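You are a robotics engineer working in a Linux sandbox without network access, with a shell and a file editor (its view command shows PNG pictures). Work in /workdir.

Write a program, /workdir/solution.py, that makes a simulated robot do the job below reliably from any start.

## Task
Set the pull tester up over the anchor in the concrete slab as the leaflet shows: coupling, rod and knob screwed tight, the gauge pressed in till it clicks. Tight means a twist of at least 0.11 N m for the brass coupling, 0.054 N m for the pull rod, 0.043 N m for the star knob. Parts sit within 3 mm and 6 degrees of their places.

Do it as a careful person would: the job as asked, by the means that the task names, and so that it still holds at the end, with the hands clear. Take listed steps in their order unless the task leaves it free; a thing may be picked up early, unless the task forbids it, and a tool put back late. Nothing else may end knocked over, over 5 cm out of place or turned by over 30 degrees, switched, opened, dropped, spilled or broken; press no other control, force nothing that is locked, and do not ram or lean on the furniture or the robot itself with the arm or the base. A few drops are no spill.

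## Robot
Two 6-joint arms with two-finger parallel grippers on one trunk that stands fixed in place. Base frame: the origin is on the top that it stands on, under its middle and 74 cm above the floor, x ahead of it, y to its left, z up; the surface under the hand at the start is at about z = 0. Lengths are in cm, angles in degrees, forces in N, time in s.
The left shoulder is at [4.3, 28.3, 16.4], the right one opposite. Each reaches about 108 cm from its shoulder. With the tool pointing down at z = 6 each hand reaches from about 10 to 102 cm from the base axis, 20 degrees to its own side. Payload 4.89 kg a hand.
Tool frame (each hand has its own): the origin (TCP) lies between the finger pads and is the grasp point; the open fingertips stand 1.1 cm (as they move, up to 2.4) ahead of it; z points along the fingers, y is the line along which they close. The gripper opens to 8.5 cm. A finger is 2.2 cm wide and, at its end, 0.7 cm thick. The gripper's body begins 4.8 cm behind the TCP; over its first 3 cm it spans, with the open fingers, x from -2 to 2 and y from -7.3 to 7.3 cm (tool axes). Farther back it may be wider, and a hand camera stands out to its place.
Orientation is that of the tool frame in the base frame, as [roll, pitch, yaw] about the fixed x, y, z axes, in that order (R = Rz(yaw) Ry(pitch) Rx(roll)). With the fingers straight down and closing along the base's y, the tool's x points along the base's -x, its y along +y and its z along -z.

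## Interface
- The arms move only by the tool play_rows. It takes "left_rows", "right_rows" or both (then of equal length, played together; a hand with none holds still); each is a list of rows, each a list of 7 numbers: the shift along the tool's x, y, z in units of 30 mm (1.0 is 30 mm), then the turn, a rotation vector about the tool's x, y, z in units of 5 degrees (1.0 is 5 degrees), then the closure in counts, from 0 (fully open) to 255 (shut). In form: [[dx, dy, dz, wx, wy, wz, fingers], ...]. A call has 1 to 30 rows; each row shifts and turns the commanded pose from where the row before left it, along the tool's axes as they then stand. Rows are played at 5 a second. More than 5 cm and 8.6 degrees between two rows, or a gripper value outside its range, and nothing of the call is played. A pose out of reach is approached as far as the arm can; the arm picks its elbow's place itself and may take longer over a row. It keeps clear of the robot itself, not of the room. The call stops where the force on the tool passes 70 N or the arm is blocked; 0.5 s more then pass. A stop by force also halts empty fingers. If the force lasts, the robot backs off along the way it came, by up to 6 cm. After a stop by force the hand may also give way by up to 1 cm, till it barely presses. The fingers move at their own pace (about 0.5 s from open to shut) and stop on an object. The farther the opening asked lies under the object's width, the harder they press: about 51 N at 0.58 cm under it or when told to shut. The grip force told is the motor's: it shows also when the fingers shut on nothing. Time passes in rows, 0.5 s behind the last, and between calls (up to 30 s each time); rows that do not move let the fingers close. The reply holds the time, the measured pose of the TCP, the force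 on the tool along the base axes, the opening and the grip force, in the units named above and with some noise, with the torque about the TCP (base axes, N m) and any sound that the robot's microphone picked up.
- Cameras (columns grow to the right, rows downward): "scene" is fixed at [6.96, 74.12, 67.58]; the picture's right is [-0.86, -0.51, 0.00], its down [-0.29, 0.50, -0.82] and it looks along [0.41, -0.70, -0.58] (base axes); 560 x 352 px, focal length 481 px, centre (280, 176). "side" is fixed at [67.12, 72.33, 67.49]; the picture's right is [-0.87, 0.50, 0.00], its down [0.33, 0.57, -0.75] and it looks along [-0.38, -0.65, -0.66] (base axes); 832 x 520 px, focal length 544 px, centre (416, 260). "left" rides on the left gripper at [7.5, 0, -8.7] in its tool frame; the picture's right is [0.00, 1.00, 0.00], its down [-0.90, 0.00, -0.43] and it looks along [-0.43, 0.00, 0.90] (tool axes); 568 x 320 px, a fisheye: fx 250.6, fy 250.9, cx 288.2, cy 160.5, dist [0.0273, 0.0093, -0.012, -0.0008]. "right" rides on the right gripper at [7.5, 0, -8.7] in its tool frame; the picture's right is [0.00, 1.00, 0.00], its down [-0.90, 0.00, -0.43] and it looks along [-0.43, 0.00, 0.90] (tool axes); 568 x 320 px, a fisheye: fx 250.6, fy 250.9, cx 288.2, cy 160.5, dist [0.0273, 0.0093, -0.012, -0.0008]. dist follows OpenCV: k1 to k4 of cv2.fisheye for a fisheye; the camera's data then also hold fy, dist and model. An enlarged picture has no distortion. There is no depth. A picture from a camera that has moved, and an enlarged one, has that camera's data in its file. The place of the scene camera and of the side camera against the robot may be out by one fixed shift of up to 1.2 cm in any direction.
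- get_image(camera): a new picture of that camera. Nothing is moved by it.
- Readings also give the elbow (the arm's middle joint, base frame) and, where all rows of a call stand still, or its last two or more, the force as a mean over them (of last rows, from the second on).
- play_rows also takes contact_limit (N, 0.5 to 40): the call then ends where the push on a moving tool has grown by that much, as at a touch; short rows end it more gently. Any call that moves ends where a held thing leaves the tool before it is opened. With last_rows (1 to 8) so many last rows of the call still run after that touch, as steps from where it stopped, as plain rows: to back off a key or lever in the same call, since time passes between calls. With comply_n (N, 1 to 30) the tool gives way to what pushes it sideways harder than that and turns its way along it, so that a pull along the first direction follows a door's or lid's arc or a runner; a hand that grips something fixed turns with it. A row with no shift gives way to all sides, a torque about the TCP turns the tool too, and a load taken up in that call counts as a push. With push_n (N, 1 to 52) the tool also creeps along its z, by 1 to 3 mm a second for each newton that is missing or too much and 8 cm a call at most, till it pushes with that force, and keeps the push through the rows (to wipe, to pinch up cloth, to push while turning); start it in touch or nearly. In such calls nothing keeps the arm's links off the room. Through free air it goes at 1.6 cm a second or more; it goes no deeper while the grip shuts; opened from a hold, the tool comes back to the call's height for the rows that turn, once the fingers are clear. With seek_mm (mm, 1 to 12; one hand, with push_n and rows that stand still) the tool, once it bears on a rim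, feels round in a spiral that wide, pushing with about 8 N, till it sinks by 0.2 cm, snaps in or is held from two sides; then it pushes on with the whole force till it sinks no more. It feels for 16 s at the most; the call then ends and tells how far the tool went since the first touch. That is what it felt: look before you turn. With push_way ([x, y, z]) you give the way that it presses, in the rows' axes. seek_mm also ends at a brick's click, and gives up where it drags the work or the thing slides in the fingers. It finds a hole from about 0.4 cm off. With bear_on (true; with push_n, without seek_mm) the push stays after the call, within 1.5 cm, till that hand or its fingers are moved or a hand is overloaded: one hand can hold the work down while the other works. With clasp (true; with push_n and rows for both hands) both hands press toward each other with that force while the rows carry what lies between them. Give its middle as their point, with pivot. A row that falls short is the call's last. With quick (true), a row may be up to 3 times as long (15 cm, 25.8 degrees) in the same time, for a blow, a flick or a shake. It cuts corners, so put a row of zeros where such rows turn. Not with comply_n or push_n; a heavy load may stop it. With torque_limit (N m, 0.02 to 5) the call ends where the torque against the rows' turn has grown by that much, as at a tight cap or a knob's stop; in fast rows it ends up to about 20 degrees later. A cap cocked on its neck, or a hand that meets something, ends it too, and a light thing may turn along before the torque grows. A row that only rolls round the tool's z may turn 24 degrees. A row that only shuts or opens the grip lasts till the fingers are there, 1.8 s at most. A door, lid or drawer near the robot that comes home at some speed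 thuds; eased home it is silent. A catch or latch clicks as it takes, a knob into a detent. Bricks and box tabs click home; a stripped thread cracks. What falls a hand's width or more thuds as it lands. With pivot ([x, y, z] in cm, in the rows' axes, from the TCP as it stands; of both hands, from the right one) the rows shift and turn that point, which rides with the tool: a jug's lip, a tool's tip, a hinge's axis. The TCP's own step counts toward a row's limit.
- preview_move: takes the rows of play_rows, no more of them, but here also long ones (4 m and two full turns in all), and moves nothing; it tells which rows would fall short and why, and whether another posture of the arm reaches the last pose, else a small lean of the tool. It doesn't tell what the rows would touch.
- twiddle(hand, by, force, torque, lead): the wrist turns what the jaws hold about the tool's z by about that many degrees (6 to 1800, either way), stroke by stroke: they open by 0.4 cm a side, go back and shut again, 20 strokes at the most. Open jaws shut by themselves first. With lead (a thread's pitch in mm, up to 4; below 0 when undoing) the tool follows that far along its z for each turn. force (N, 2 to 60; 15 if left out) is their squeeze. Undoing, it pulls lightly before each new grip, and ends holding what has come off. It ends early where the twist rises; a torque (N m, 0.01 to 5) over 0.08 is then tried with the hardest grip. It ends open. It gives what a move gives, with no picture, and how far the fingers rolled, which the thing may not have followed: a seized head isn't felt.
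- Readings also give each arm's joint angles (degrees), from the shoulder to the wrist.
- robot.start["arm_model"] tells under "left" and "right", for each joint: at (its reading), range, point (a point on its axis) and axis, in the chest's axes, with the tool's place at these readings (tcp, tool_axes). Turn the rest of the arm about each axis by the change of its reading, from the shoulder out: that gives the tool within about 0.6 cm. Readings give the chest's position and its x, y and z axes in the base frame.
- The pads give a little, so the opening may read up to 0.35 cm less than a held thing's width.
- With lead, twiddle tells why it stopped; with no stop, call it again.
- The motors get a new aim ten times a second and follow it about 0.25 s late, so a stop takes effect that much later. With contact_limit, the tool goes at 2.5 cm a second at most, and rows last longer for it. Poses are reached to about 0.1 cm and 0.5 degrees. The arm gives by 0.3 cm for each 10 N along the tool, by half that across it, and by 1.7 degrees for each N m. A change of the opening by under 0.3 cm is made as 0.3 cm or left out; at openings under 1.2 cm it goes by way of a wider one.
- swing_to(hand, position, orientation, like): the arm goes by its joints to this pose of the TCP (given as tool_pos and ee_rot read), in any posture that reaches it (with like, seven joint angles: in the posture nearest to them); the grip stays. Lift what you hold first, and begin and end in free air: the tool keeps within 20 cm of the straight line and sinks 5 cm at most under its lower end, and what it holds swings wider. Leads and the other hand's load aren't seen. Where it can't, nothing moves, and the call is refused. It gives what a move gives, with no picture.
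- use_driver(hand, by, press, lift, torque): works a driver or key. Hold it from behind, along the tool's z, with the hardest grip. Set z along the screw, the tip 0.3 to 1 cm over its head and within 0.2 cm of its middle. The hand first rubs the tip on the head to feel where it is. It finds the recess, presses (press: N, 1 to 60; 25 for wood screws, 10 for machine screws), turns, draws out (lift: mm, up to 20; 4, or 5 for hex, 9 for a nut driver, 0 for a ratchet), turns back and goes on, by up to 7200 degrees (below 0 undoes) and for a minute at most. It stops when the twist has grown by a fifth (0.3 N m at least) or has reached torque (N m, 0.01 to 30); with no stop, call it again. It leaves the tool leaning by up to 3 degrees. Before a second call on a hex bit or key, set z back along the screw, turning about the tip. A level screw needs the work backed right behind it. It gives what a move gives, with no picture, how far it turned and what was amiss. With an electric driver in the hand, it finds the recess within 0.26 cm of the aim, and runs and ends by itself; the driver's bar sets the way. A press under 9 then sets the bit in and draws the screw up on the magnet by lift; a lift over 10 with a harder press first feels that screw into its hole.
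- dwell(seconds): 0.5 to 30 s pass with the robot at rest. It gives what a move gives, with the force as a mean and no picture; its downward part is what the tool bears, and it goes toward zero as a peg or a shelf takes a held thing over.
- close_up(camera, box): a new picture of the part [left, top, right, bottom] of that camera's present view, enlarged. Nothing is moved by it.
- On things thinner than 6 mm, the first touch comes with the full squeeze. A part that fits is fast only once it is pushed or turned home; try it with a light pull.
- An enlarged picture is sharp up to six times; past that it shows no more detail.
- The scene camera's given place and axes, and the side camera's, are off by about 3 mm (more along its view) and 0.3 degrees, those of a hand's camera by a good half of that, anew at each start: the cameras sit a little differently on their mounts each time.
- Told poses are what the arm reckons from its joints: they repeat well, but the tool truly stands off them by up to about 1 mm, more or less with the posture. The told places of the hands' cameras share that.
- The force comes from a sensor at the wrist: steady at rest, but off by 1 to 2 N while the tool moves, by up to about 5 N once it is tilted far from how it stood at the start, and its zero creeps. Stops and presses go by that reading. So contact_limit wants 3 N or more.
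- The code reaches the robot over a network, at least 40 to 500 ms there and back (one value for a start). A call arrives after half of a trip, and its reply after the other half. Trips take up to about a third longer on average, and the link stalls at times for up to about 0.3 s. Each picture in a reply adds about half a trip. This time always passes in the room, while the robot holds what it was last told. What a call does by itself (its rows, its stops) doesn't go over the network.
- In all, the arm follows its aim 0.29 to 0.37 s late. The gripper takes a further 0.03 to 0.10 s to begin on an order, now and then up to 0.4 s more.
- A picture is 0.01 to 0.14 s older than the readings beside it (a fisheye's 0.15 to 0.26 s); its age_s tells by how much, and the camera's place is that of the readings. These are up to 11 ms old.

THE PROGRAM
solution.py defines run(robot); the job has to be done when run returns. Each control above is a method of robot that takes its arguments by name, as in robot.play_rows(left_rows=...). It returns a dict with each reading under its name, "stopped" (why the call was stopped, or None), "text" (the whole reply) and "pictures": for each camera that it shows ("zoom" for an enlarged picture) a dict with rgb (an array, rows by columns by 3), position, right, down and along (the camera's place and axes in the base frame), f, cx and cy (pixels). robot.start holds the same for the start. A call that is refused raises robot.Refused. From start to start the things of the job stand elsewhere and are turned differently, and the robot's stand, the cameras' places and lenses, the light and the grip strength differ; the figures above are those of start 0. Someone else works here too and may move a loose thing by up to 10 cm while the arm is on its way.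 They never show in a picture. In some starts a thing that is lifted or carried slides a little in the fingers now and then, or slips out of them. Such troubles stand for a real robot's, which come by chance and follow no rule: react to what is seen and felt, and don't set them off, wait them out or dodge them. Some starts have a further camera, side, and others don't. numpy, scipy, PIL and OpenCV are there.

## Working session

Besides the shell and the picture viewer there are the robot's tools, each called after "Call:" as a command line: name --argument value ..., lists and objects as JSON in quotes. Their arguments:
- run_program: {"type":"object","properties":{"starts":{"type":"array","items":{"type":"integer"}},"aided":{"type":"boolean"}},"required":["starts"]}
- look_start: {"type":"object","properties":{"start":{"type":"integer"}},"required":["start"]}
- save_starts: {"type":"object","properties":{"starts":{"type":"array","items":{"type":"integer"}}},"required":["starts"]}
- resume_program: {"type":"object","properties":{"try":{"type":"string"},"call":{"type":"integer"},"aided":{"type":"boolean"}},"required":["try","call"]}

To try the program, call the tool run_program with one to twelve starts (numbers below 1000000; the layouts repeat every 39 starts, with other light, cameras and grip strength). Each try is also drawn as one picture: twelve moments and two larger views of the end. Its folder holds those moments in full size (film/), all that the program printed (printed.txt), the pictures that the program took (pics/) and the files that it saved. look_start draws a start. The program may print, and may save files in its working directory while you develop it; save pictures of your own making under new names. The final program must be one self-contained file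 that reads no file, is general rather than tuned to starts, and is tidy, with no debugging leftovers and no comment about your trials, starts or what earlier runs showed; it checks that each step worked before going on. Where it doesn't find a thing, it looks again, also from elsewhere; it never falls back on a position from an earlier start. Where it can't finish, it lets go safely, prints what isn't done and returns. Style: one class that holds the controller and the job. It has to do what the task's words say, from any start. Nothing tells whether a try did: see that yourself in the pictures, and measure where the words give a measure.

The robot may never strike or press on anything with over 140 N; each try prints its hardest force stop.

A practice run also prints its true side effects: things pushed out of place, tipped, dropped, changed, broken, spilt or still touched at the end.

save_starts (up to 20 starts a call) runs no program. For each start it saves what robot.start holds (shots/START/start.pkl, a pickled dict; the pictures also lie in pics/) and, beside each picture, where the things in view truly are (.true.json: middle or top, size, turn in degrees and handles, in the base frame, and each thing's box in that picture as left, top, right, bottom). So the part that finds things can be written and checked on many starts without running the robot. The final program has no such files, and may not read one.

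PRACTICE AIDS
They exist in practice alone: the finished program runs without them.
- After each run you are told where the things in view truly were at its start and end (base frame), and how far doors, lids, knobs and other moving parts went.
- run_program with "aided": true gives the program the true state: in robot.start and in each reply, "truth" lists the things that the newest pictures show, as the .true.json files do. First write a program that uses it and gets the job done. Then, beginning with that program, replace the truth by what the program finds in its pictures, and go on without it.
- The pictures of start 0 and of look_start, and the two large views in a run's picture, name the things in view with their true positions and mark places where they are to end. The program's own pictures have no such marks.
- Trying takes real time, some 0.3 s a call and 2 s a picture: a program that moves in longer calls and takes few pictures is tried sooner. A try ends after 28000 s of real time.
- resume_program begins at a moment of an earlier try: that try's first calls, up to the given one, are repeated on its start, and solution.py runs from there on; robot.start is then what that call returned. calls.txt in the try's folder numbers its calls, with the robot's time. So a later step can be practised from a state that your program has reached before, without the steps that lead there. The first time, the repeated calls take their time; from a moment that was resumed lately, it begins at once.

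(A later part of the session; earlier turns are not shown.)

```bash
cd /workdir; cat src/n_finding.py src/o_planning.py
```

```text
    def views_of(self, thing, count=2, hands=HANDS):
        """Close pictures of the thing from different sides."""
        views = []
        for _ in range(count):
            view = self.behold(middle_of(thing), thing.shape.radius + 3, 21 + 0.5 * thing.shape.radius, 30, hands, views, thing=thing)
            views += [view] if view else []
        return views

    def wide_views(self, points, slant=0, unlike=()):
        views = [self.behold(point, 20, 46, slant, unlike=unlike) for point in points]
        return [view for view in views if view]

    # ------------------------------------------------------------------------------------- finding

    def stations(self):
        """Points of the table over which a camera sees all of it, in the order of a sweep."""
        corner = np.array([self.room[1, 0], self.room[0, 1], 0.0])
        return [corner + (-back, left, 0) for row, left in enumerate(range(26, 99, 18))
                for back in (57, 41, 25)[::1 if row % 2 else -1]]

    def spots(self, step, near=None, within=0.0):
        """A grid over the table, or over the part of it within that distance of a point."""
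        far, right = self.room[1, 0], self.room[0, 1]
        grid = np.stack(np.meshgrid(np.arange(far - 78, far - 1, step), np.arange(right + 2, right + 118, step), [0.0]), -1).reshape(-1, 3)
        return grid if near is None else grid[length(grid[:, :2] - near[:2]) < within]

    def candidates(self, thing, views, spots, count=5):
        """Poses at which the views may show the thing, the likeliest first, with their scores."""
        others, shape = self.known([thing]), thing.shape
        for view in views:
            study(view, others)
        found = search(shape, views, spots, relief(others), self.random, bool(shape.holds), count)
        found.score -= 0.02 * (found.pose[:, 2, 2] < -0.5) + (gaps(self.bodies([thing]), spread(found.pose, shape.hull)) < -0.55)
        return chosen(found, np.argsort(-found.score))

    def survey(self):
        """Finds the slab, the holders, the leaflet and the parts, and how the hands' cameras truly sit."""
        for hand in HANDS:
            self.glide(hand, shift(0, 0, max(0, 36 - self.tool(hand)[2, 3])) @ self.tool(hand), 4, still=1)
        views = self.wide_views(self.stations())
        for thing in self.things[:4]:
            if not self.find_base(thing, views):
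                views += self.wide_views(self.stations(), 18)
                if not self.find_base(thing, views):
                    raise RuntimeError(f'the {name_of(thing)} was not found')
        self.floor = OVER_PARTS
        for hand, first in ((self.active, True), (OTHER[self.active], False)):
            self.calibrate_camera(hand, first)
        for view in views:
            view.pose, view.maps, view.known = shift(self.offset[view.hand]) @ view.pose @ self.mount[view.hand], None, []
        for thing in self.things[1:4]:
            thing.pose = fit(thing.shape, thing.pose, views, self.world([thing]), freedom=FLAT)
        doubtful = []
        for thing in self.things[4:]:
            if thing.kind in BERTHS:
                thing.pose = self.rod_holder.pose @ BERTHS[thing.kind]
                continue
            found = self.candidates(thing, views, self.spots(0.7))
            thing.pose = found.pose[0]
            doubtful += [thing] * bool(found.score[0] < 0.42)
        for thing in doubtful:
            self.find(thing, views)
        self.floor = 0.0

    def find_base(self, thing, views):
        spots = self.spots(2.0)
        found = self.candidates(thing, views, np.repeat(spots[distance(self.world([thing]), spots + Z) > 5], 6, 0), 4)
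        if found.score[0] > 0.35:
            thing.pose = fit(thing.shape, found.pose[0], views, self.world([thing]), (0.8, 0.5, 0.3, 0.2, 0.1), FLAT)
        return found.score[0] > 0.35

    def calibrate_camera(self, hand, first):
        """Sees the slab from all round: that tells how the camera sits, and where the slab is by this arm's reckoning."""
        views, slab = [], self.slab
        for index, angle in enumerate(range(90, -270, -60)):
            view = self.behold(carry(slab.pose, PLATE_TOP * Z), 9, (20, 33)[index % 2], 25, (hand,), views[-2:],
                               heading(angle if hand == 'right' else -angle))
            views += [view] if view else []
        if len(views) < 3:
            raise RuntimeError(f'the {hand} camera can not see the slab')
        moved_by, turned_by, self.mount[hand] = calibrate(slab.shape, slab.pose, views, self.world([slab]))
        accepted = moved_by * (1, 1, 0) * first
        slab.pose = shift(accepted) @ slab.pose @ turn(Z, turned_by * (1 if first else 0.5))
        self.offset[hand] = accepted - moved_by

    def best_fit(self, thing, poses, views):
        """The best of the fits that start from the poses, and its agreement with the views; level ones are preferred."""
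        shape, world = thing.shape, self.world([thing])

        def rated(pose, bonus=0.0):
            return agreement(shape, pose, views, world)[0] - 0.04 * (pose[2, 2] < -0.5) + bonus, pose

        fits = [rated(fit(shape, pose, views, world), 0.02 * (index == 0)) for index, pose in enumerate(poses)]
        for _, pose in sorted(fits, key=lambda found: -found[0])[:2]:
            if abs(pose[2, 2]) > 0.96:
                level = about(carry(pose, shape.middle), aligned(pose[:3, 2], np.sign(pose[2, 2]) * Z)) @ pose
                fits.append(rated(fit(shape, level, views, world, (0.2, 0.12, 0.08, 0.05), LEVEL), 0.05))
        pose = max(fits, key=lambda found: found[0])[1]
        return pose, agreement(shape, pose, views, world)[0]

    def examine(self, thing):
        """Looks closely where the thing is thought to be; if it is about there, sets its pose and says so."""
        shape, views = thing.shape, self.views_of(thing)
        if not views:
            return False
        flip = about(shape.middle, turn(X, 180))
        resting_near = self.candidates(thing, views, self.spots(0.4, middle_of(thing), 4), 2).pose[:4]
        pose, merit = self.best_fit(thing, [thing.pose, thing.pose @ flip, *resting_near,
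                                            *variants(shape, thing.pose, views, self.random)], views)
        if merit > SEEN:
            thing.pose = pose @ flip if thing.kind in REVERSIBLE and pose[2, 2] < 0 else pose
        return merit > SEEN

    def find(self, thing, views=()):
        """Makes sure of the thing's pose. Where it isn't, looks round that place, and then everywhere, twice."""
        if thing.pose is not None and self.examine(thing):
            return
        last = thing.last if thing.pose is None else middle_of(thing)
        nearby = [last * (1, 1, 0) + 8 * heading(angle) for angle in (0, 120, 240)]
        floor, self.floor, views = self.floor, OVER_PARTS, list(views)
        tried = []
        try:
            for points, slant, within in (([], 0, 999), (nearby, 9, 22), (self.stations(), 0, 999), (self.stations(), 27, 999)):
                thing.pose, thing.last = None, last
                views += self.wide_views(points, slant)
                if not views:
                    continue
                found = self.candidates(thing, views, self.spots(0.7, last, within))
                for index in leaders(found.score, found.spot, 3.0, 3):
                    if found.score[index] > 0.25 and not any(length(found.spot[index] - spot) < 1 for spot in tried):
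                        tried.append(found.spot[index])
                        thing.pose = found.pose[index]
                        if self.examine(thing):
                            return
            thing.pose = None
            raise RuntimeError(f'the {name_of(thing)} was not found')
        finally:
            self.floor = floor

    # ------------------------------------------------------------------------------------ planning

    def misgivings(self, hand, tools):
        """What speaks against these poses of the tool: a lean, a twisted wrist, a reach across, and that the like failed before."""
        across = tools[:, 1, 3] * (1 if hand == 'right' else -1)
        costs = 2 * (1 + tools[:, 2, 2]) + np.abs(solve(hand, tools)[:, 5]) / 400 + np.maximum(across - 10, 0) / 15
        for failed, pose in self.failures:
            likeness = np.einsum('nij,ij->n', tools[:, :3, :3], pose[:3, :3]) - 2
            costs += (failed == hand) * (length(tools[:, :3, 3] - pose[:3, 3]) < 4) * (0.7 + 3 * likeness.clip(0))
        return np.nan_to_num(costs, nan=np.inf)

    def way_out(self, hand, pose, way, width, without, carried=None):
        """How far the tool has to go this way from the pose to be in the open, and what speaks against that path."""
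        tools = receding(pose, way, STEPS_OUT)
        joints = solve(hand, tools)
        count = np.argmax(np.append(np.isnan(joints).any(1) | (np.abs(joints - joints[0]).max(1) > 90), True))
        if not STEPS_OUT[:count].max(initial=0) >= 5:
            return 0, np.inf
        tools, links = tools[:count], self.link_gaps(hand, joints[:count], width)
        wide = hand_skin(round(10 * OPEN)) if carried is None else carried
        near, free = self.hand_gaps(tools, hand_skin(round(10 * width)), without), self.hand_gaps(tools, wide, without)
        merits = np.minimum(np.minimum(near, free), ROOMY) + 0.1 * np.minimum(spread(tools, wide)[..., 2].min(1), OVER_TABLE)
        end = np.argmax(merits * (STEPS_OUT[:count] >= 5) * (np.minimum.accumulate(links) > 0))
        if min(near[end], free[end]) < 0.7 or near[0] < 0.03 or STEPS_OUT[end] < 5:
            return 0, np.inf
        return STEPS_OUT[end], tightness(near[1:end + 1].min()) + tightness(links[:end + 1].min() / 3) / 2

    def placing(self, hand, thing, grip, width, place):
        """The best of the place's poses for a thing held like that, and the ways in and out; None if there is none."""
        tools = shift(0, 0, place.above) @ place.poses @ inverse(grip)
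        costs = np.where(tools[:, 2, 2] < -0.42, place.costs + self.misgivings(hand, tools), np.inf)
        order, best = np.argsort(costs)[:min(72, np.isfinite(costs).sum())], Record(cost=np.inf)
        if len(order):
            costs[order] += tightness(self.hand_gaps(shift(0, 0, 0.25) @ tools[order], hand_skin(round(10 * (width + SLIGHT))), [thing]))
        for index in sorted(order, key=lambda index: costs[index])[:24]:
            tool, cost = tools[index], costs[index]
            if cost >= best.cost:
                break
            if place.twist:
                turned = solve(hand, [about(place.poses[index, :3, 3], turn(Z, -place.twist * k / 4)) @ tool for k in range(5)])
                if not np.abs(np.diff(turned, axis=0)).max() < 60 or self.link_gaps(hand, turned).min() < 0:
                    continue
            rise, against = self.way_out(hand, tool, Z, width + SLIGHT, [thing], carry(grip, thing.shape.hull))
            back, also = self.way_out(hand, tool, -tool[:3, 2], width + SLIGHT, [thing])
            if cost + (against + also) / 2 < best.cost:
                best = Record(cost=cost + (against + also) / 2, pose=place.poses[index], rise=rise + place.above)
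        return best if best.cost < np.inf else None

    def plan(self, thing, place, most_lean):
        """The best hand and grasp for taking the thing to the place; None if there is none."""
        options, own = grasps(thing.shape), [placed(thing.shape.solids, np.eye(4))]
        options = chosen(options, options.straight if place.twist else options.lean <= most_lean)
        tools = thing.pose @ options.pose
        costs = {hand: options.cost + self.misgivings(hand, tools) + 0.3 * (hand != self.active) for hand in HANDS}
        least = np.minimum(*costs.values())
        queue = [(least[index], 0, index, None) for index in np.nonzero((tools[:, 2, 2] < -0.4) & (least < np.inf))[0]]
        heapq.heapify(queue)
        placings, effort = {}, 0
        while queue:
            cost, stage, index, facts = heapq.heappop(queue)
            tool, width, grip = tools[index], options.width[index], inverse(options.pose[index])
            effort += (1, 6, 0)[stage]
            if stage < 2 and effort > PATIENCE:
                continue
            if stage == 0:
                snug = gaps(own, carry(options.pose[index], hand_skin(round(10 * width) + 4))[None])[0] > 0.08
                for spare in SPARES * bool(snug):
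                    gap = self.hand_gaps(receding(tool, -tool[:3, 2], (0, 0.25)), hand_skin(round(10 * (width + spare))))
                    for hand in HANDS:
                        if gap[0] > 0.03 and gap[1] > 0 and costs[hand][index] < np.inf:
                            heapq.heappush(queue, (costs[hand][index] + tightness(gap[1]), 1, index, (hand, spare)))
                    if gap[1] > 0.45 or gap[0] < -0.4:
                        break
            elif stage == 1:
                hand, spare = facts
                key = hand, options.family[index], index * (thing.shape.period > 60)
                if placings.get(key, True) is None:
                    continue
                stand, against = self.way_out(hand, tool, -tool[:3, 2], width + spare, ())
                if against == np.inf:
                    continue
                lifts = [(*self.way_out(hand, tool, way, width, [thing], carry(grip, thing.shape.hull)), way)
                         for way in (Z, unit(Z - tool[:3, 2]), -tool[:3, 2])]
                lift, also, way = min(lifts, key=lambda lift: lift[1] + 3 * (1 - lift[2][2]))
                if also < np.inf and key not in placings:
                    placings[key] = self.placing(hand, thing, grip, width, place)
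                if also < np.inf and placings[key]:
                    heapq.heappush(queue, (cost + (against + also) / 2 + placings[key].cost, 2, index,
                                           (hand, spare, stand, tuple(lift * way))))
            else:
                hand, spare, stand, lift = facts
                return Record(hand=hand, grasp=options.pose[index], width=width, spare=spare, stand=stand,
                              lift=np.array(lift), cost=cost, lean=options.lean[index], place=place)
        return None

    def awkwardness(self, thing, poses):
        """What speaks against taking the thing anew, from the side of its top, where it lies at each of the poses."""
        back = unit(poses[:, :3, 2] + 1.25 * Z)
        across, least = unit(np.cross(back, poses[:, :3, 0] + poses[:, :3, 2] * (1, 1, 0))), np.inf
        for hand, side in itertools.product(HANDS, (1, -1)):
            tools = poses.copy()
            tools[:, :3] = np.stack([side * np.cross(back, across), side * across, -back,
                                     spread(poses, thing.shape.middle[None])[:, 0] + 2 * back], -1)
            costs = self.misgivings(hand, tools)
            for stand in (0, 7):
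                raised = tools @ shift(0, 0, -stand)
                gap = np.minimum(self.link_gaps(hand, np.nan_to_num(solve(hand, raised))) - 1, self.hand_gaps(raised, hand_corners(60), [thing]))
                costs += 9 * (np.isnan(solve(hand, raised)[:, 0]) | (gap < 0.2))
            least = np.minimum(least, costs)
        return np.minimum(least, 20)

    def free_place(self, thing, tilt):
        """Where to set the thing down with that tilt, in the open, so that it can be taken anew."""
        spots = self.spots(2.5)
        room = np.minimum(distance(joined([self.world([thing]), *FIXTURES]), spots + 2 * Z) - thing.shape.radius,
                          self.room_gaps(spots[:, None] + 30 * Z) - 8)
        merits = np.minimum(room, 8) - 0.05 * length(spots - self.slab.pose[:3, 3]) - 99 * ((spots[:, 0] < 12) | (room < 1.5))
        best = leaders(merits, spots, 8, 9)
        axes = (SPINS[::2 if tilt else 1] @ turn(Y, tilt))[:, :3, :3]
        poses = resting(thing.shape, np.tile(axes, (len(best), 1, 1)), np.repeat(spots[best], len(axes), 0), relief([]))
        costs = np.repeat(merits.max() - merits[best], len(axes)) / 3 + self.awkwardness(thing, poses)
        rolls = turn(Z, 30) @ SPINS[::max(1, thing.shape.period % 120 // 15)] if tilt else SPINS[:1]
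        poses = (poses[:, None] @ rolls).reshape(-1, 4, 4)
        poses = resting(thing.shape, poses[:, :3, :3], spread(poses, thing.shape.middle[None])[:, 0], relief([]))
        return place_of(poses, costs=np.repeat(costs, len(rolls)), above=0.1)

    def berth(self, thing):
        """Where the thing can stand while a new grip is taken."""
        if thing.kind not in BERTHS:
            return self.free_place(thing, 0)
        return place_of(self.rod_holder.pose @ BERTHS[thing.kind] @ SPINS, entry=1.0, above=0.35 * (thing.kind in REVERSIBLE))

    def plan_for(self, thing, seat):
        """How to take the thing to its seat or, if no one grip serves for that, to where it lies handier."""
        tilt = tilt_of(thing.pose)
        direct = self.plan(thing, seat, 50) if tilt < 115 else None
        if direct and direct.cost < 7:
            return direct
        plan = self.plan(thing, self.berth(thing), 60) if tilt < 125 else None
        if direct and (not plan or direct.cost < plan.cost + 3):
            return direct
        return (plan or self.plan(thing, self.free_place(thing, thing.shape.side), 155)
                or self.plan(thing, self.free_place(thing, tilt), 180))
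```

```bash
cd /workdir; cat src/p_handling.py; cat dev/h.py dev/t11.py dev/t12.py dev/debug.py
```

```text
    # ------------------------------------------------------------------------------------ handling

    def confirm(self, thing, hand):
        """One picture from where the hand is; if it shows the thing about where it is thought to be, how far off."""
        view, world = self.snap(hand, middle_of(thing), thing.shape.radius + 2), self.world([thing])
        pose = fit(thing.shape, thing.pose, [view], world, freedom=FLAT[:, :3 if thing.shape.period else 2])
        merit, shown = agreement(thing.shape, pose, [view], world)
        return pose if merit > SEEN and shown > 0.3 else None

    def pick(self, thing, plan):
        hand, tool = plan.hand, thing.pose @ plan.grasp
        self.aim = hand, tool
        self.travel(hand, tool @ shift(0, 0, -plan.stand), [tool, shift(plan.lift) @ tool])
        seen = self.confirm(thing, hand)
        if seen is None or length(seen[:3, 3] - thing.pose[:3, 3]) > 0.35:
            raise RuntimeError(f'the {name_of(thing)} is no longer where it was')
        thing.pose = seen
        self.take(hand, thing, plan)
        start = self.tool(hand)
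        if (self.glide(hand, shift(unit(plan.lift) * 2.5) @ start, 0.5, still=0, contact_limit=15)
                or self.glide(hand, shift(plan.lift) @ start, 2)):
            if self.holds(hand):
                self.glide(hand, start, 0.5, contact_limit=8)
                self.let_go(hand)
            raise RuntimeError(f'the {name_of(thing)} did not come up')

    def take(self, hand, thing, plan):
        """Goes in and shuts the fingers on the thing; a thin one is taken with the fingertips on what it lies on."""
        tool = thing.pose @ plan.grasp
        self.set_fingers(hand, plan.width + plan.spare)
        if not self.glide(hand, tool @ shift(0, 0, -3.5), 1.0, still=0, contact_limit=6):
            self.glide(hand, tool, 0.4, contact_limit=5)
        if length(self.tool(hand)[:3, 3] - tool[:3, 3]) > 0.3:
            raise RuntimeError(f'the fingers met something on their way to the {name_of(thing)}')
        deeper = tool @ shift(0, 0, 0.4)
        if thing.shape.height < 0.5 and self.hand_gaps(deeper[None], self.hand_points(hand), [thing])[0] < 0:
            self.set_fingers(hand, plan.width + 0.5)
            self.glide(hand, deeper, 0.08, contact_limit=3)
        if not -0.75 < self.set_fingers(hand, 0) - plan.width < 0.35:
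            self.set_fingers(hand, max(plan.width, self.width(hand)) + plan.spare)
            raise RuntimeError(f'the fingers missed the {name_of(thing)}')
        grip = inverse(self.tool(hand)) @ thing.pose
        centre, axis = carry(grip, thing.shape.middle[2] * Z), grip[:3, 2]
        thing.grip = shift(-centre[1] * Y) @ about(centre, aligned(axis, unit(axis * (Y if abs(axis[1]) > 0.7 else 1 - Y)))) @ grip
        thing.width, thing.fast, thing.deliveries, self.load[hand] = self.width(hand), False, 0, thing

    def holds(self, hand):
        return abs(self.width(hand) - self.load[hand].width) < 0.65

    def check_grip(self, hand):
        """Sees how the held thing sits between the fingers now; it may have slid or turned there."""
        thing, tool = self.load[hand], self.tool(hand)
        if not self.holds(hand):
            raise RuntimeError(f'the {name_of(thing)} slipped out of the fingers')
        shape, expected, world = thing.shape, tool @ thing.grip, self.world()
        views = [self.snap(hand, carry(expected, shape.middle), shape.radius + 1.5)]
        pinch = carry(tool, (0, 0, fingertip(thing.width) - 0.8))

        def settled(start, play):
            """A fit that keeps near the expected pose, by so much along and about the tool's axes."""
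            def prior(pose, centre):
                back = step_of(shift(-centre) @ expected @ inverse(pose) @ shift(centre))
                rows = np.kron(np.eye(2), tool[:3, :3].T) * 0.009 / np.array(play)[:, None]
                return rows, rows @ back
            spin = np.outer(np.hstack([0, 0, 0, expected[:3, 2]]), [1] * bool(shape.period and abs(thing.grip[1, 2]) < 0.7))
            freedom = np.hstack([np.eye(6, 3), np.hstack([0, 0, 0, tool[:3, 1]])[:, None], spin])
            pose = fit(shape, start, views, world, freedom=freedom, prior=prior)
            return pose, agreement(shape, pose, views, world)[0]

        pose, merit = settled(expected, (0.15, 0.06, 0.06, 0.03, 0.03, 0.03))
        starts = [expected] if merit > SURE else [shift(slide) @ about(pinch, turn(tool[:3, 1], swing)) @ expected
                                                  for slide in (0 * Z, -0.5 * Z, -1.1 * Z) for swing in (0, 9, -9, 20, -20)]
        slid, better = max((settled(start, (1, 0.06, 1, 0.3, 0.3, 0.3)) for start in starts), key=lambda found: found[1])
        if max(merit, better) < 0.35:
            raise RuntimeError(f'the {name_of(thing)} can not be made out in the fingers')
        thing.grip = inverse(tool) @ (slid if better > merit + 0.07 else pose)
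        return merit, better

    def put(self, hand, place):
        """Takes the held thing over the place and lowers it till it sits there; returns the pose it was meant for."""
        thing = self.load[hand]
        way = self.placing(hand, thing, thing.grip, thing.width, place)
        if way is None:
            return None

        def over(height):
            return shift(0, 0, height) @ way.pose @ inverse(thing.grip)

        self.aim = hand, over(0)
        self.travel(hand, over(way.rise), [over(0)])
        for height in (1.8, 1.0):
            self.check_grip(hand)
            if self.glide(hand, over(place.entry + height), 1.0, contact_limit=6):
                raise RuntimeError(f'the {name_of(thing)} met something over its place')
        self.glide(hand, over(place.entry + 0.4), 0.3, still=3, contact_limit=6)
        thing.weight = self.force(hand)[2]
        self.seat(hand, over(0)[2, 3], place.slack)
        return way.pose

    def seat(self, hand, level, slack):
        """Lowers the tool to that level; where what it holds bears on a rim before, feels round for the way in."""
        for attempt in range(3):
            if attempt:
                self.play(hand, [], 4, push_n=10, seek_mm=2 + attempt, push_way=(-self.tool(hand)[2, :3]).tolist())
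            tool = self.tool(hand)
            self.glide(hand, shift(0, 0, level - 0.35 - tool[2, 3]) @ tool, 0.25, contact_limit=5)
            if not self.holds(hand):
                break
            if self.tool(hand)[2, 3] < level + slack:
                return
        raise RuntimeError(f'the {name_of(self.load[hand])} did not go into its place')

    def let_go(self, hand, spare=SLIGHT):
        thing, self.load[hand] = self.load[hand], None
        thing.pose = self.tool(hand) @ thing.grip
        self.set_fingers(hand, thing.width + spare)

    def withdraw(self, hand):
        """Takes the hand into the open, back along its fingers or straight up, and opens it if it is empty."""
        tool, thing = self.tool(hand), self.load[hand]
        if self.clearance(hand, self.joints(hand), alone=True)[0] < 1:
            paths = [receding(tool, way, STEPS_OUT[2:]) for way in ([Z] if thing else [-tool[:3, 2], Z])]
            points = self.hand_points(hand) if thing else np.vstack([self.hand_points(hand), hand_skin(round(10 * OPEN))])
            path = max(paths, key=lambda path: min(self.hand_gaps(path, self.hand_points(hand)).min(), 0.1))
            path = path[np.logical_and.accumulate(~np.isnan(solve(hand, path)).any(1))]
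            if len(path):
                self.glide(hand, path[0], 0.5, still=0)
                self.glide(hand, path[np.argmax(self.hand_gaps(path, points, horizon=ROOMY + 1))], 1.0, contact_limit=15)
        if not thing and self.closure[hand]:
            self.set_fingers(hand, OPEN + 1)

    def recover(self):
        """Sorts out what the hands still hold, and takes them into the open."""
        for hand in HANDS:
            thing = self.load[hand]
            if thing:
                self.play(hand, [], 3)
                if not self.holds(hand):
                    thing.pose, thing.last, self.load[hand] = None, self.tool(hand)[:3, 3], None
            self.withdraw(hand)

    # ----------------------------------------------------------------------------------- fastening

    def start_thread(self, hand):
        """Gives the held part its first half turn without letting go, and tries with a light pull that it has caught."""
        start, thing = self.tool(hand), self.load[hand]
        foot = (start @ thing.grip)[:3, 3]
        self.play(hand, [shift(0, 0, -PITCH * angle / 360) @ about(foot, turn(Z, -angle)) @ start
                         for angle in np.linspace(0, FIRST_TURN, 21)[1:]], 3)
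        turned, pressing = self.tool(hand), self.force(hand)[2]
        self.glide(hand, shift(0, 0, 0.03 * max(pressing - thing.weight, 0) + 0.2) @ turned, 0.1, still=4)
        pull = thing.weight - self.force(hand)[2]
        if pull < 2.5:
            raise RuntimeError(f'the {name_of(thing)}\'s thread did not catch')
        self.glide(hand, shift(0, 0, -0.03 * pull) @ self.tool(hand), 0.1)
        return pressing, pull

    def tighten(self, hand, thing, seat):
        """Screws the part that stands between the open fingers down till the twist rises."""
        tool = self.tool(hand)
        self.glide(hand, shift((seat.poses[0] - tool)[:2, 3], 0) @ about(tool[:3, 3], aligned(tool[:3, 2], -Z)) @ tool, 0.3)
        for _ in range(5):
            self.state = self.robot.twiddle(hand=hand, by=1800, force=20, torque=TWISTS[thing.kind], lead=10 * PITCH)
            self.closure[hand] = closure_for(self.width(hand))
            if self.state['stopped']:
                break
        thing.pose, thing.fast = seat.poses[0], 'twist' in (self.state['stopped'] or '')
        if not thing.fast:
            raise RuntimeError(f'the {name_of(thing)} did not come tight')

    def press_home(self, hand, pushes):
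        """Pushes down ever harder till the click is heard; says whether it was."""
        for push in pushes:
            self.play(hand, [], 5, push_n=push, push_way=(-self.tool(hand)[2, :3]).tolist())
            if clicked(self.state):
                return True
        return False

    def fasten(self, thing, seat):
        """Comes over a part that sits loose in its seat, and screws it tight or presses it home."""
        width, low, _, _ = thing.shape.holds[0]
        if not seat.twist:
            width, low = 0, thing.shape.height
        grip = inverse(shift(0, 0, low + 0.3 + fingertip(width)) @ DOWN)
        there = place_of(upright(thing.pose[:3, 3]) @ SPINS)
        for hand in (self.active, OTHER[self.active]):
            way = self.placing(hand, thing, grip, max(width, 2 * thing.shape.radius * (thing.kind == 'knob')), there)
            if way:
                tool = way.pose @ inverse(grip)
                self.travel(hand, shift(0, 0, way.rise) @ tool, [tool])
                self.set_fingers(hand, width and width + 2.0)
                if self.glide(hand, tool, 0.5, contact_limit=6) and seat.twist:
                    raise RuntimeError(f'the fingers met something on their way to the {name_of(thing)}')
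                if seat.twist:
                    self.tighten(hand, thing, seat)
                else:
                    thing.fast = self.press_home(hand, (12, 22, 32, 42, 52))
                return self.withdraw(hand)
        raise RuntimeError(f'no hand gets at the {name_of(thing)}')

    # ------------------------------------------------------------------------------------- the job

    def seat_of(self, thing):
        """The place that the leaflet gives the part."""
        height, entry, slack = SEATS[thing.kind]
        pose, spins = self.slab.pose @ shift(0, 0, height), SPINS
        if thing.kind == 'leg':
            legs = [id(other) for other in self.things if other.kind == 'leg']
            pose = pose @ shift(SOCKET_CIRCLE * heading(120 * legs.index(id(thing))))
        elif thing.kind == 'gauge':
            pose = upright(carry(self.part('cell').pose, PORT * X) * (1, 1, 0) + height * Z)
        elif thing.kind == 'cell':
            spins = turn(Z, -90)[None]
        elif thing.kind == 'bridge':
            spins = SPINS[::8]
        return place_of(pose @ spins, entry=entry, slack=slack, above=0.35 * (thing.kind in REVERSIBLE),
                        twist=FIRST_TURN * (thing.kind in TWISTS))

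    def part(self, kind):
        return next(thing for thing in self.things if thing.kind == kind)

    def height_in(self, thing, seat):
        """How far the thing stands over its seat, if it is in line with it."""
        off = thing.pose[:3, 3] - seat.poses[0, :3, 3]
        askew = thing.shape.period > 60 and min(between(thing.pose[:3, 0], pose[:3, 0]) for pose in seat.poses) > 4.5
        return np.inf if length(off[:2]) > 0.28 or tilt_of(thing.pose) > 6 or askew else off[2]

    def set_down(self, hand):
        thing = self.load[hand]
        for place in (self.berth(thing), self.free_place(thing, thing.shape.side), self.free_place(thing, 180)):
            if self.put(hand, place) is not None:
                self.let_go(hand)
                return self.withdraw(hand)
        raise RuntimeError(f'there is no place to set the {name_of(thing)} down')

    def deliver(self, hand, place, seat):
        """Takes the held part to the place, and makes it fast if that is its seat."""
        thing = self.load[hand]
        thing.deliveries += 1
        if thing.deliveries > 3 or self.put(hand, place) is None:
            return self.set_down(hand)
        if place is seat and seat.twist:
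            self.start_thread(hand)
            self.let_go(hand, 0.9)
            self.tighten(hand, thing, seat)
        elif place is seat and thing.kind == 'gauge':
            thing.fast = self.press_home(hand, (10, 17, 24, 31))
            self.let_go(hand)
        else:
            self.let_go(hand)
        if place is seat:
            thing.pose = min(seat.poses, key=lambda pose: between(pose[:3, 0], thing.pose[:3, 0]))
        else:
            self.failures.append(self.aim)
        return self.withdraw(hand)

    def advance(self, thing, seat):
        """Brings the part one step nearer to sitting in its seat; says whether it does so already."""
        for hand in HANDS:
            if self.load[hand]:
                self.deliver(hand, seat, seat)
                return False
        self.find(thing)
        height = self.height_in(thing, seat)
        if (seat.twist or thing.kind == 'gauge') and height < seat.slack and not (thing.fast and height < 0.25):
            self.fasten(thing, seat)
        elif height < 0.25:
            return True
        else:
            plan = self.plan_for(thing, seat)
            if plan is None:
                raise RuntimeError(f'no hand gets at the {name_of(thing)}')
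            self.pick(thing, plan)
            self.deliver(plan.hand, plan.place, seat)
        return False

    def install(self, thing):
        if thing.kind == 'gauge':
            self.find(self.part('cell'))
        troubles, self.failures = [], []
        for _ in range(20):
            try:
                self.aim = None
                if self.advance(thing, self.seat_of(thing)):
                    return
            except (RuntimeError, self.robot.Refused) as trouble:
                troubles.append(str(trouble))
                self.failures += [self.aim] if self.aim else []
                self.recover()
                if troubles.count(str(trouble)) > (1 if 'not found' in str(trouble) else 6):
                    raise
                print(f'Trying again: {trouble}.')
        raise RuntimeError(f'the {name_of(thing)} could not be fitted')

    def stand_down(self, hand):
        """Sets down what the hand still holds, if need be right where it is, and takes the hand clear."""
        try:
            if self.load[hand]:
                self.set_down(hand)
        except (RuntimeError, self.robot.Refused):
            if self.load[hand]:
                self.glide(hand, shift(0, 0, -self.tool(hand)[2, 3]) @ self.tool(hand), 0.5, contact_limit=5)
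                self.let_go(hand)
        self.withdraw(hand)

    def run(self):
        steps = [thing for kind in SEATS for thing in self.things if thing.kind == kind]
        try:
            self.survey()
            while steps:
                self.install(steps[0])
                del steps[0]
            print('The pull tester is set up.')
        except (RuntimeError, self.robot.Refused) as trouble:
            print(f'Stopped: {trouble}. Not fitted: {", ".join(map(name_of, steps))}.')
            for hand in HANDS:
                self.stand_down(hand)


def run(robot):
    PullTesterJob(robot).run()
from core import *
class R: pass
def state(run,idx,call=None):
    """job as it stood at view idx of a run"""
    n=int(run.split('start')[1]); rb=R()
    rb.start=start(n if os.path.exists(f'/workdir/shots/{n}/start.pkl') else n%39 if os.path.exists(f'/workdir/shots/{n%39}/start.pkl') else 0); J=PullTesterJob(rb); J.floor=0.0
    S=shots(run)
    for t,(k,P) in zip(J.things,S[idx]['things']): t.pose=P; t.shape=M[k]
    sl=J.slab.pose[:3,3]; J.room=np.array([[-28,sl[1]-63.5-0.5,0],[sl[0]+41.5+0.5,75,130.]])
    if call:
        J.state=[s for m,_,_,s in calls(run) if m<=call][-1]
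    return J
def why(J,thing,place,leans):
    o=grasps(thing.shape); o=chosen(o,np.isin(o.lean,leans)); tools=thing.pose@o.pose; C={}
    for i in np.nonzero(tools[:,2,2]<-0.4)[0][::1]:
        w=o.width[i]
        for h in HANDS:
            if np.isnan(solve(h,tools[i])).any(): r='ik'
            elif J.hand_gaps(tools[i][None],hand_skin(round(10*(w+0.8))))[0]<0.03: r='hand'
            elif J.link_gaps(h,solve(h,tools[i]),w)[0]<0: r='link'
            elif J.way_out(h,tools[i],-tools[i][:3,2],w+0.8,())[1]==np.inf: r='out'
            elif C.get((h,o.lean[i],'noplace'),0)+C.get((h,o.lean[i],'OK'),0)>12: continue
            else: r='OK' if J.placing(h,thing,inverse(o.pose[i]),w,place) else 'noplace'
            C[h,o.lean[i],r]=C.get((h,o.lean[i],r),0)+1
    print({f'{a[0]}{b}{c}':v for (a,b,c),v in sorted(C.items())})
def fake(J):
    J.state=dict(J.state)
    def follow(hand,rows):
        T=forward(hand,rows[-1])[0][0]; J.state[hand+'_joint angles']=np.insert(rows[-1],2,0); J.state[hand+'_tool_pos']=T[:3,3]; J.state[hand+'_ee_rot']=Rotation.from_matrix(T[:3,:3]).as_euler('xyz',degrees=True)
        print('   follow',hand,len(rows),rows[-1].round(),'maxz',forward(hand,rows)[0][:,2,3].max().round())
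    J.follow=follow
def comps(J,hand,j): return dict(link=J.link_gaps(hand,j)[0].round(2),hand=J.hand_gaps(forward(hand,j)[0],J.hand_points(hand))[0].round(2),arms=J.arms_gaps(hand,j)[0].round(2))
def trial(J,hand,pose,then):
    try: J.travel(hand,pose,then); print('  ok')
    except RuntimeError as e: print('  ',e,'start',J.joints(hand).round(),comps(J,hand,J.joints(hand)),'goal',solve(hand,pose)[0].round(),comps(J,hand,solve(hand,pose)[0]),'other',J.joints(OTHER[hand]).round())
from h import *
def chain(run,idx,k):
    J=state(run,idx); t=J.part(k); seat=J.seat_of(t); out=f'{run} {k}'
    for i in range(4):
        t0=time.process_time(); p=J.plan_for(t,seat)
        if p is None: out+=' NONE'; break
        w=J.placing(p.hand,t,inverse(p.grasp),p.width,p.place); t.pose=w.pose
        out+=f' | {p.hand[0]}{p.cost:.1f} L{p.lean} -> {w.pose[:3,3].round()} up{w.pose[:3,2].round(1)} {time.process_time()-t0:.0f}s'
        if p.place is seat: break
    print(out,flush=True)
if __name__=='__main__':
  for a in (('021_start10',31,'coupling'),('021_start10',36,'coupling'),('021_start11',109,'gauge'),('021_start11',114,'gauge'),('021_start14',35,'coupling')): chain(*a)
from h import *
import re
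for run in ('021_start1','021_start5','021_start8'):
    L=open(rundir(run)+'/log.txt').read().split('\n')
    for i,l in enumerate(L):
        if 'no free way' in l and 'pick' in l:
            k=l.split()[1]; call=int(L[i-1].split('#')[1]); v=int(re.search(r' v(\d+)\+',L[i+2]).group(1)); J=state(run,v,call); fake(J); t=J.part(k)
            J.active='left' if ' l cost' in L[i-2] else 'right'
            p=J.plan_for(t,J.seat_of(t)); T=t.pose@p.grasp; print(run,k,t.pose[:3,3],p.hand,p.cost,p.stand)
            trial(J,p.hand,T@shift(0,0,-p.stand),[T,shift(p.lift)@T])


import pickle as _pk, time as _tm, traceback as _tb, os as _os
np.set_printoptions(precision=2, suppress=True, linewidth=200)
_LOG = open('log.txt', 'w'); _V = []; _ST = {}
def _log(*a): print(*a, file=_LOG, flush=True)
def _slim(v): return {k: x for k, x in vars(v).items() if k not in ('light', 'maps', 'known', 'depth', 'levels')}
def _v(x): return '[' + ' '.join(f'{a:.2f}' for a in x) + ']'
def _show(x):
    if isinstance(x, np.ndarray) and x.shape == (4, 4): return f'<{x[0,3]:.2f} {x[1,3]:.2f} {x[2,3]:.2f} t{tilt_of(x):.0f} y{bearing_of(x[:3,0]):.0f}>'
    if isinstance(x, Record):
        if hasattr(x, 'kind'): return x.kind
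        if hasattr(x, 'rgb'): return 'view'
        if hasattr(x, 'score'): return _show(x.pose[0]) + f'{x.score[0]:.2f}'
        if hasattr(x, 'poses'): return '@' + _show(x.poses[0])
        if hasattr(x, 'grasp'): return f'{x.hand[0]} cost{x.cost:.1f} lean{x.lean} g{_show(x.grasp)} sp{x.spare} st{x.stand} lift{_v(x.lift)}'
        return '{' + ' '.join(f'{k}={_show(v)}' for k, v in vars(x).items()) + '}'
    if isinstance(x, (list, tuple)): return '(' + ' '.join(map(_show, x[:3])) + (' ..)' if len(x) > 3 else ')')
    if isinstance(x, np.ndarray): return _v(x) if x.size <= 6 and x.ndim == 1 else (_show(x[0]) + '..' if x.ndim == 3 else _v(x.ravel()[:3]) + '..')
    if isinstance(x, float): return f'{x:.2f}'
    return str(x)[:70]
_D = [0]; _SP = []
def _wrap(name, enter=False, args=1):
    f = getattr(PullTesterJob, name, None)
    if f is None: return
    def g(self, *a, **k):
        head = ' ' * _D[0] + f"{name} {' '.join(map(_show, a[:args]))}"
        if enter: _log(head, f"t{self.state['time']:.0f} #{_SP[0].n}")
        _D[0] += enter; n0 = len(_V); c0 = _tm.process_time(); _M.clear()
        try: r = f(self, *a, **k)
        except RuntimeError as e:
            if not getattr(e, 'told', 0): _log(head, '!!', e); e.told = 1
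            raise
        finally: _D[0] -= enter
        more = ''
        if name == 'examine': more = _show(a[0].pose) + ' ' + ' '.join(_M)
        if name == 'calibrate_camera': more = _v(self.offset[a[0]]) + _v(step_of(self.mount[a[0]])[:3]) + _show(self.slab.pose)
        if name == 'check_grip': more = ' '.join(_M) + ' ' + _show(self.load[a[0]].grip)
        if name == 'candidates' and _tb.extract_stack()[-2].name == 'examine': return r
        if not enter: _log(head, f'v{n0}+{len(_V) - n0}' if len(_V) > n0 else '', '' if r is None and more else _show(r), more, f'cpu{_tm.process_time() - c0:.0f}' if _tm.process_time() - c0 > 6 else '')
        return r
    setattr(PullTesterJob, name, g)
_M = []; _bf = PullTesterJob.best_fit
def _bf2(self, *a):
    r = _bf(self, *a); _M.append(f'm{r[1]:.2f}' + ('' if r[1] > SEEN else _show(r[0]))); return r
PullTesterJob.best_fit = _bf2
_snap = PullTesterJob.snap
def _snap2(self, hand, point, radius):
    v = _snap(self, hand, point, radius); d = _slim(v)
    d['tag'] = ' '.join(f.name for f in _tb.extract_stack()[-7:-1] if f.name not in ('g', 'behold', '<listcomp>'))[-34:]
    d['things'] = [(t.kind, t.pose) for t in self.things]; d['load'] = self.load[hand] and (self.load[hand].kind, self.load[hand].grip); d['time'] = self.state['time']
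    d['rgb'] = cv2.imencode('.png', v.rgb, [cv2.IMWRITE_PNG_COMPRESSION, 1])[1]
    _pk.dump(d, _VF); _VF.flush(); _V.append(1)
    return v
_VF = open('views.pkl', 'wb'); PullTesterJob.snap = _snap2; _CF = open('calls.pkl', 'wb')
class _Spy:
    def __init__(self, robot): self.r, self.n = robot, 0; _SP.append(self)
    def __getattr__(self, name):
        f = getattr(self.r, name)
        if not callable(f) or isinstance(f, type): return f
        def g(**k):
            s = f(**k); self.n += 1
            if name != 'close_up':
                _pk.dump((self.n, name, k, {a: b for a, b in s.items() if a != 'pictures'}), _CF); _CF.flush()
                h = k.get('hand') or ('left' if 'left_rows' in k else 'right'); o = {a: b for a, b in k.items() if not a.endswith('rows') and a not in ('hand', 'push_way', 'lead', 'force')}
                heard = [l for l in s['text'].split('\n') if 'heard' in l]
                if set(o) - {'contact_limit'} or s['stopped'] or heard:
                    why = str(s['stopped'] or ''); why = 'TOUCH' if 'changed by as much' in why else why.split('): ')[-1][:60]
                    _log(' ' * _D[0] + f"#{self.n} {h[0]} {' '.join(f'{a[:4]}{b:g}' for a, b in o.items())} p{_v(s[h+'_tool_pos'])} F{_v(s.get(h+'_mean force', s[h+'_force']))} w{s[h+'_width']} {why} {' '.join(heard)[:60]}")
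            return s
        return g
for _n in ('fasten', 'survey', 'pick', 'put', 'recover', 'install', 'review', 'set_down'): _wrap(_n, True)
for _n in ('candidates', 'examine', 'calibrate_camera', 'check_grip', 'confirm', 'start_thread'): _wrap(_n)
_wrap('plan', args=3)
_run = run
def run(robot):
    _run(_Spy(robot)); _log('calls done; cpu', round(_tm.process_time()))
```

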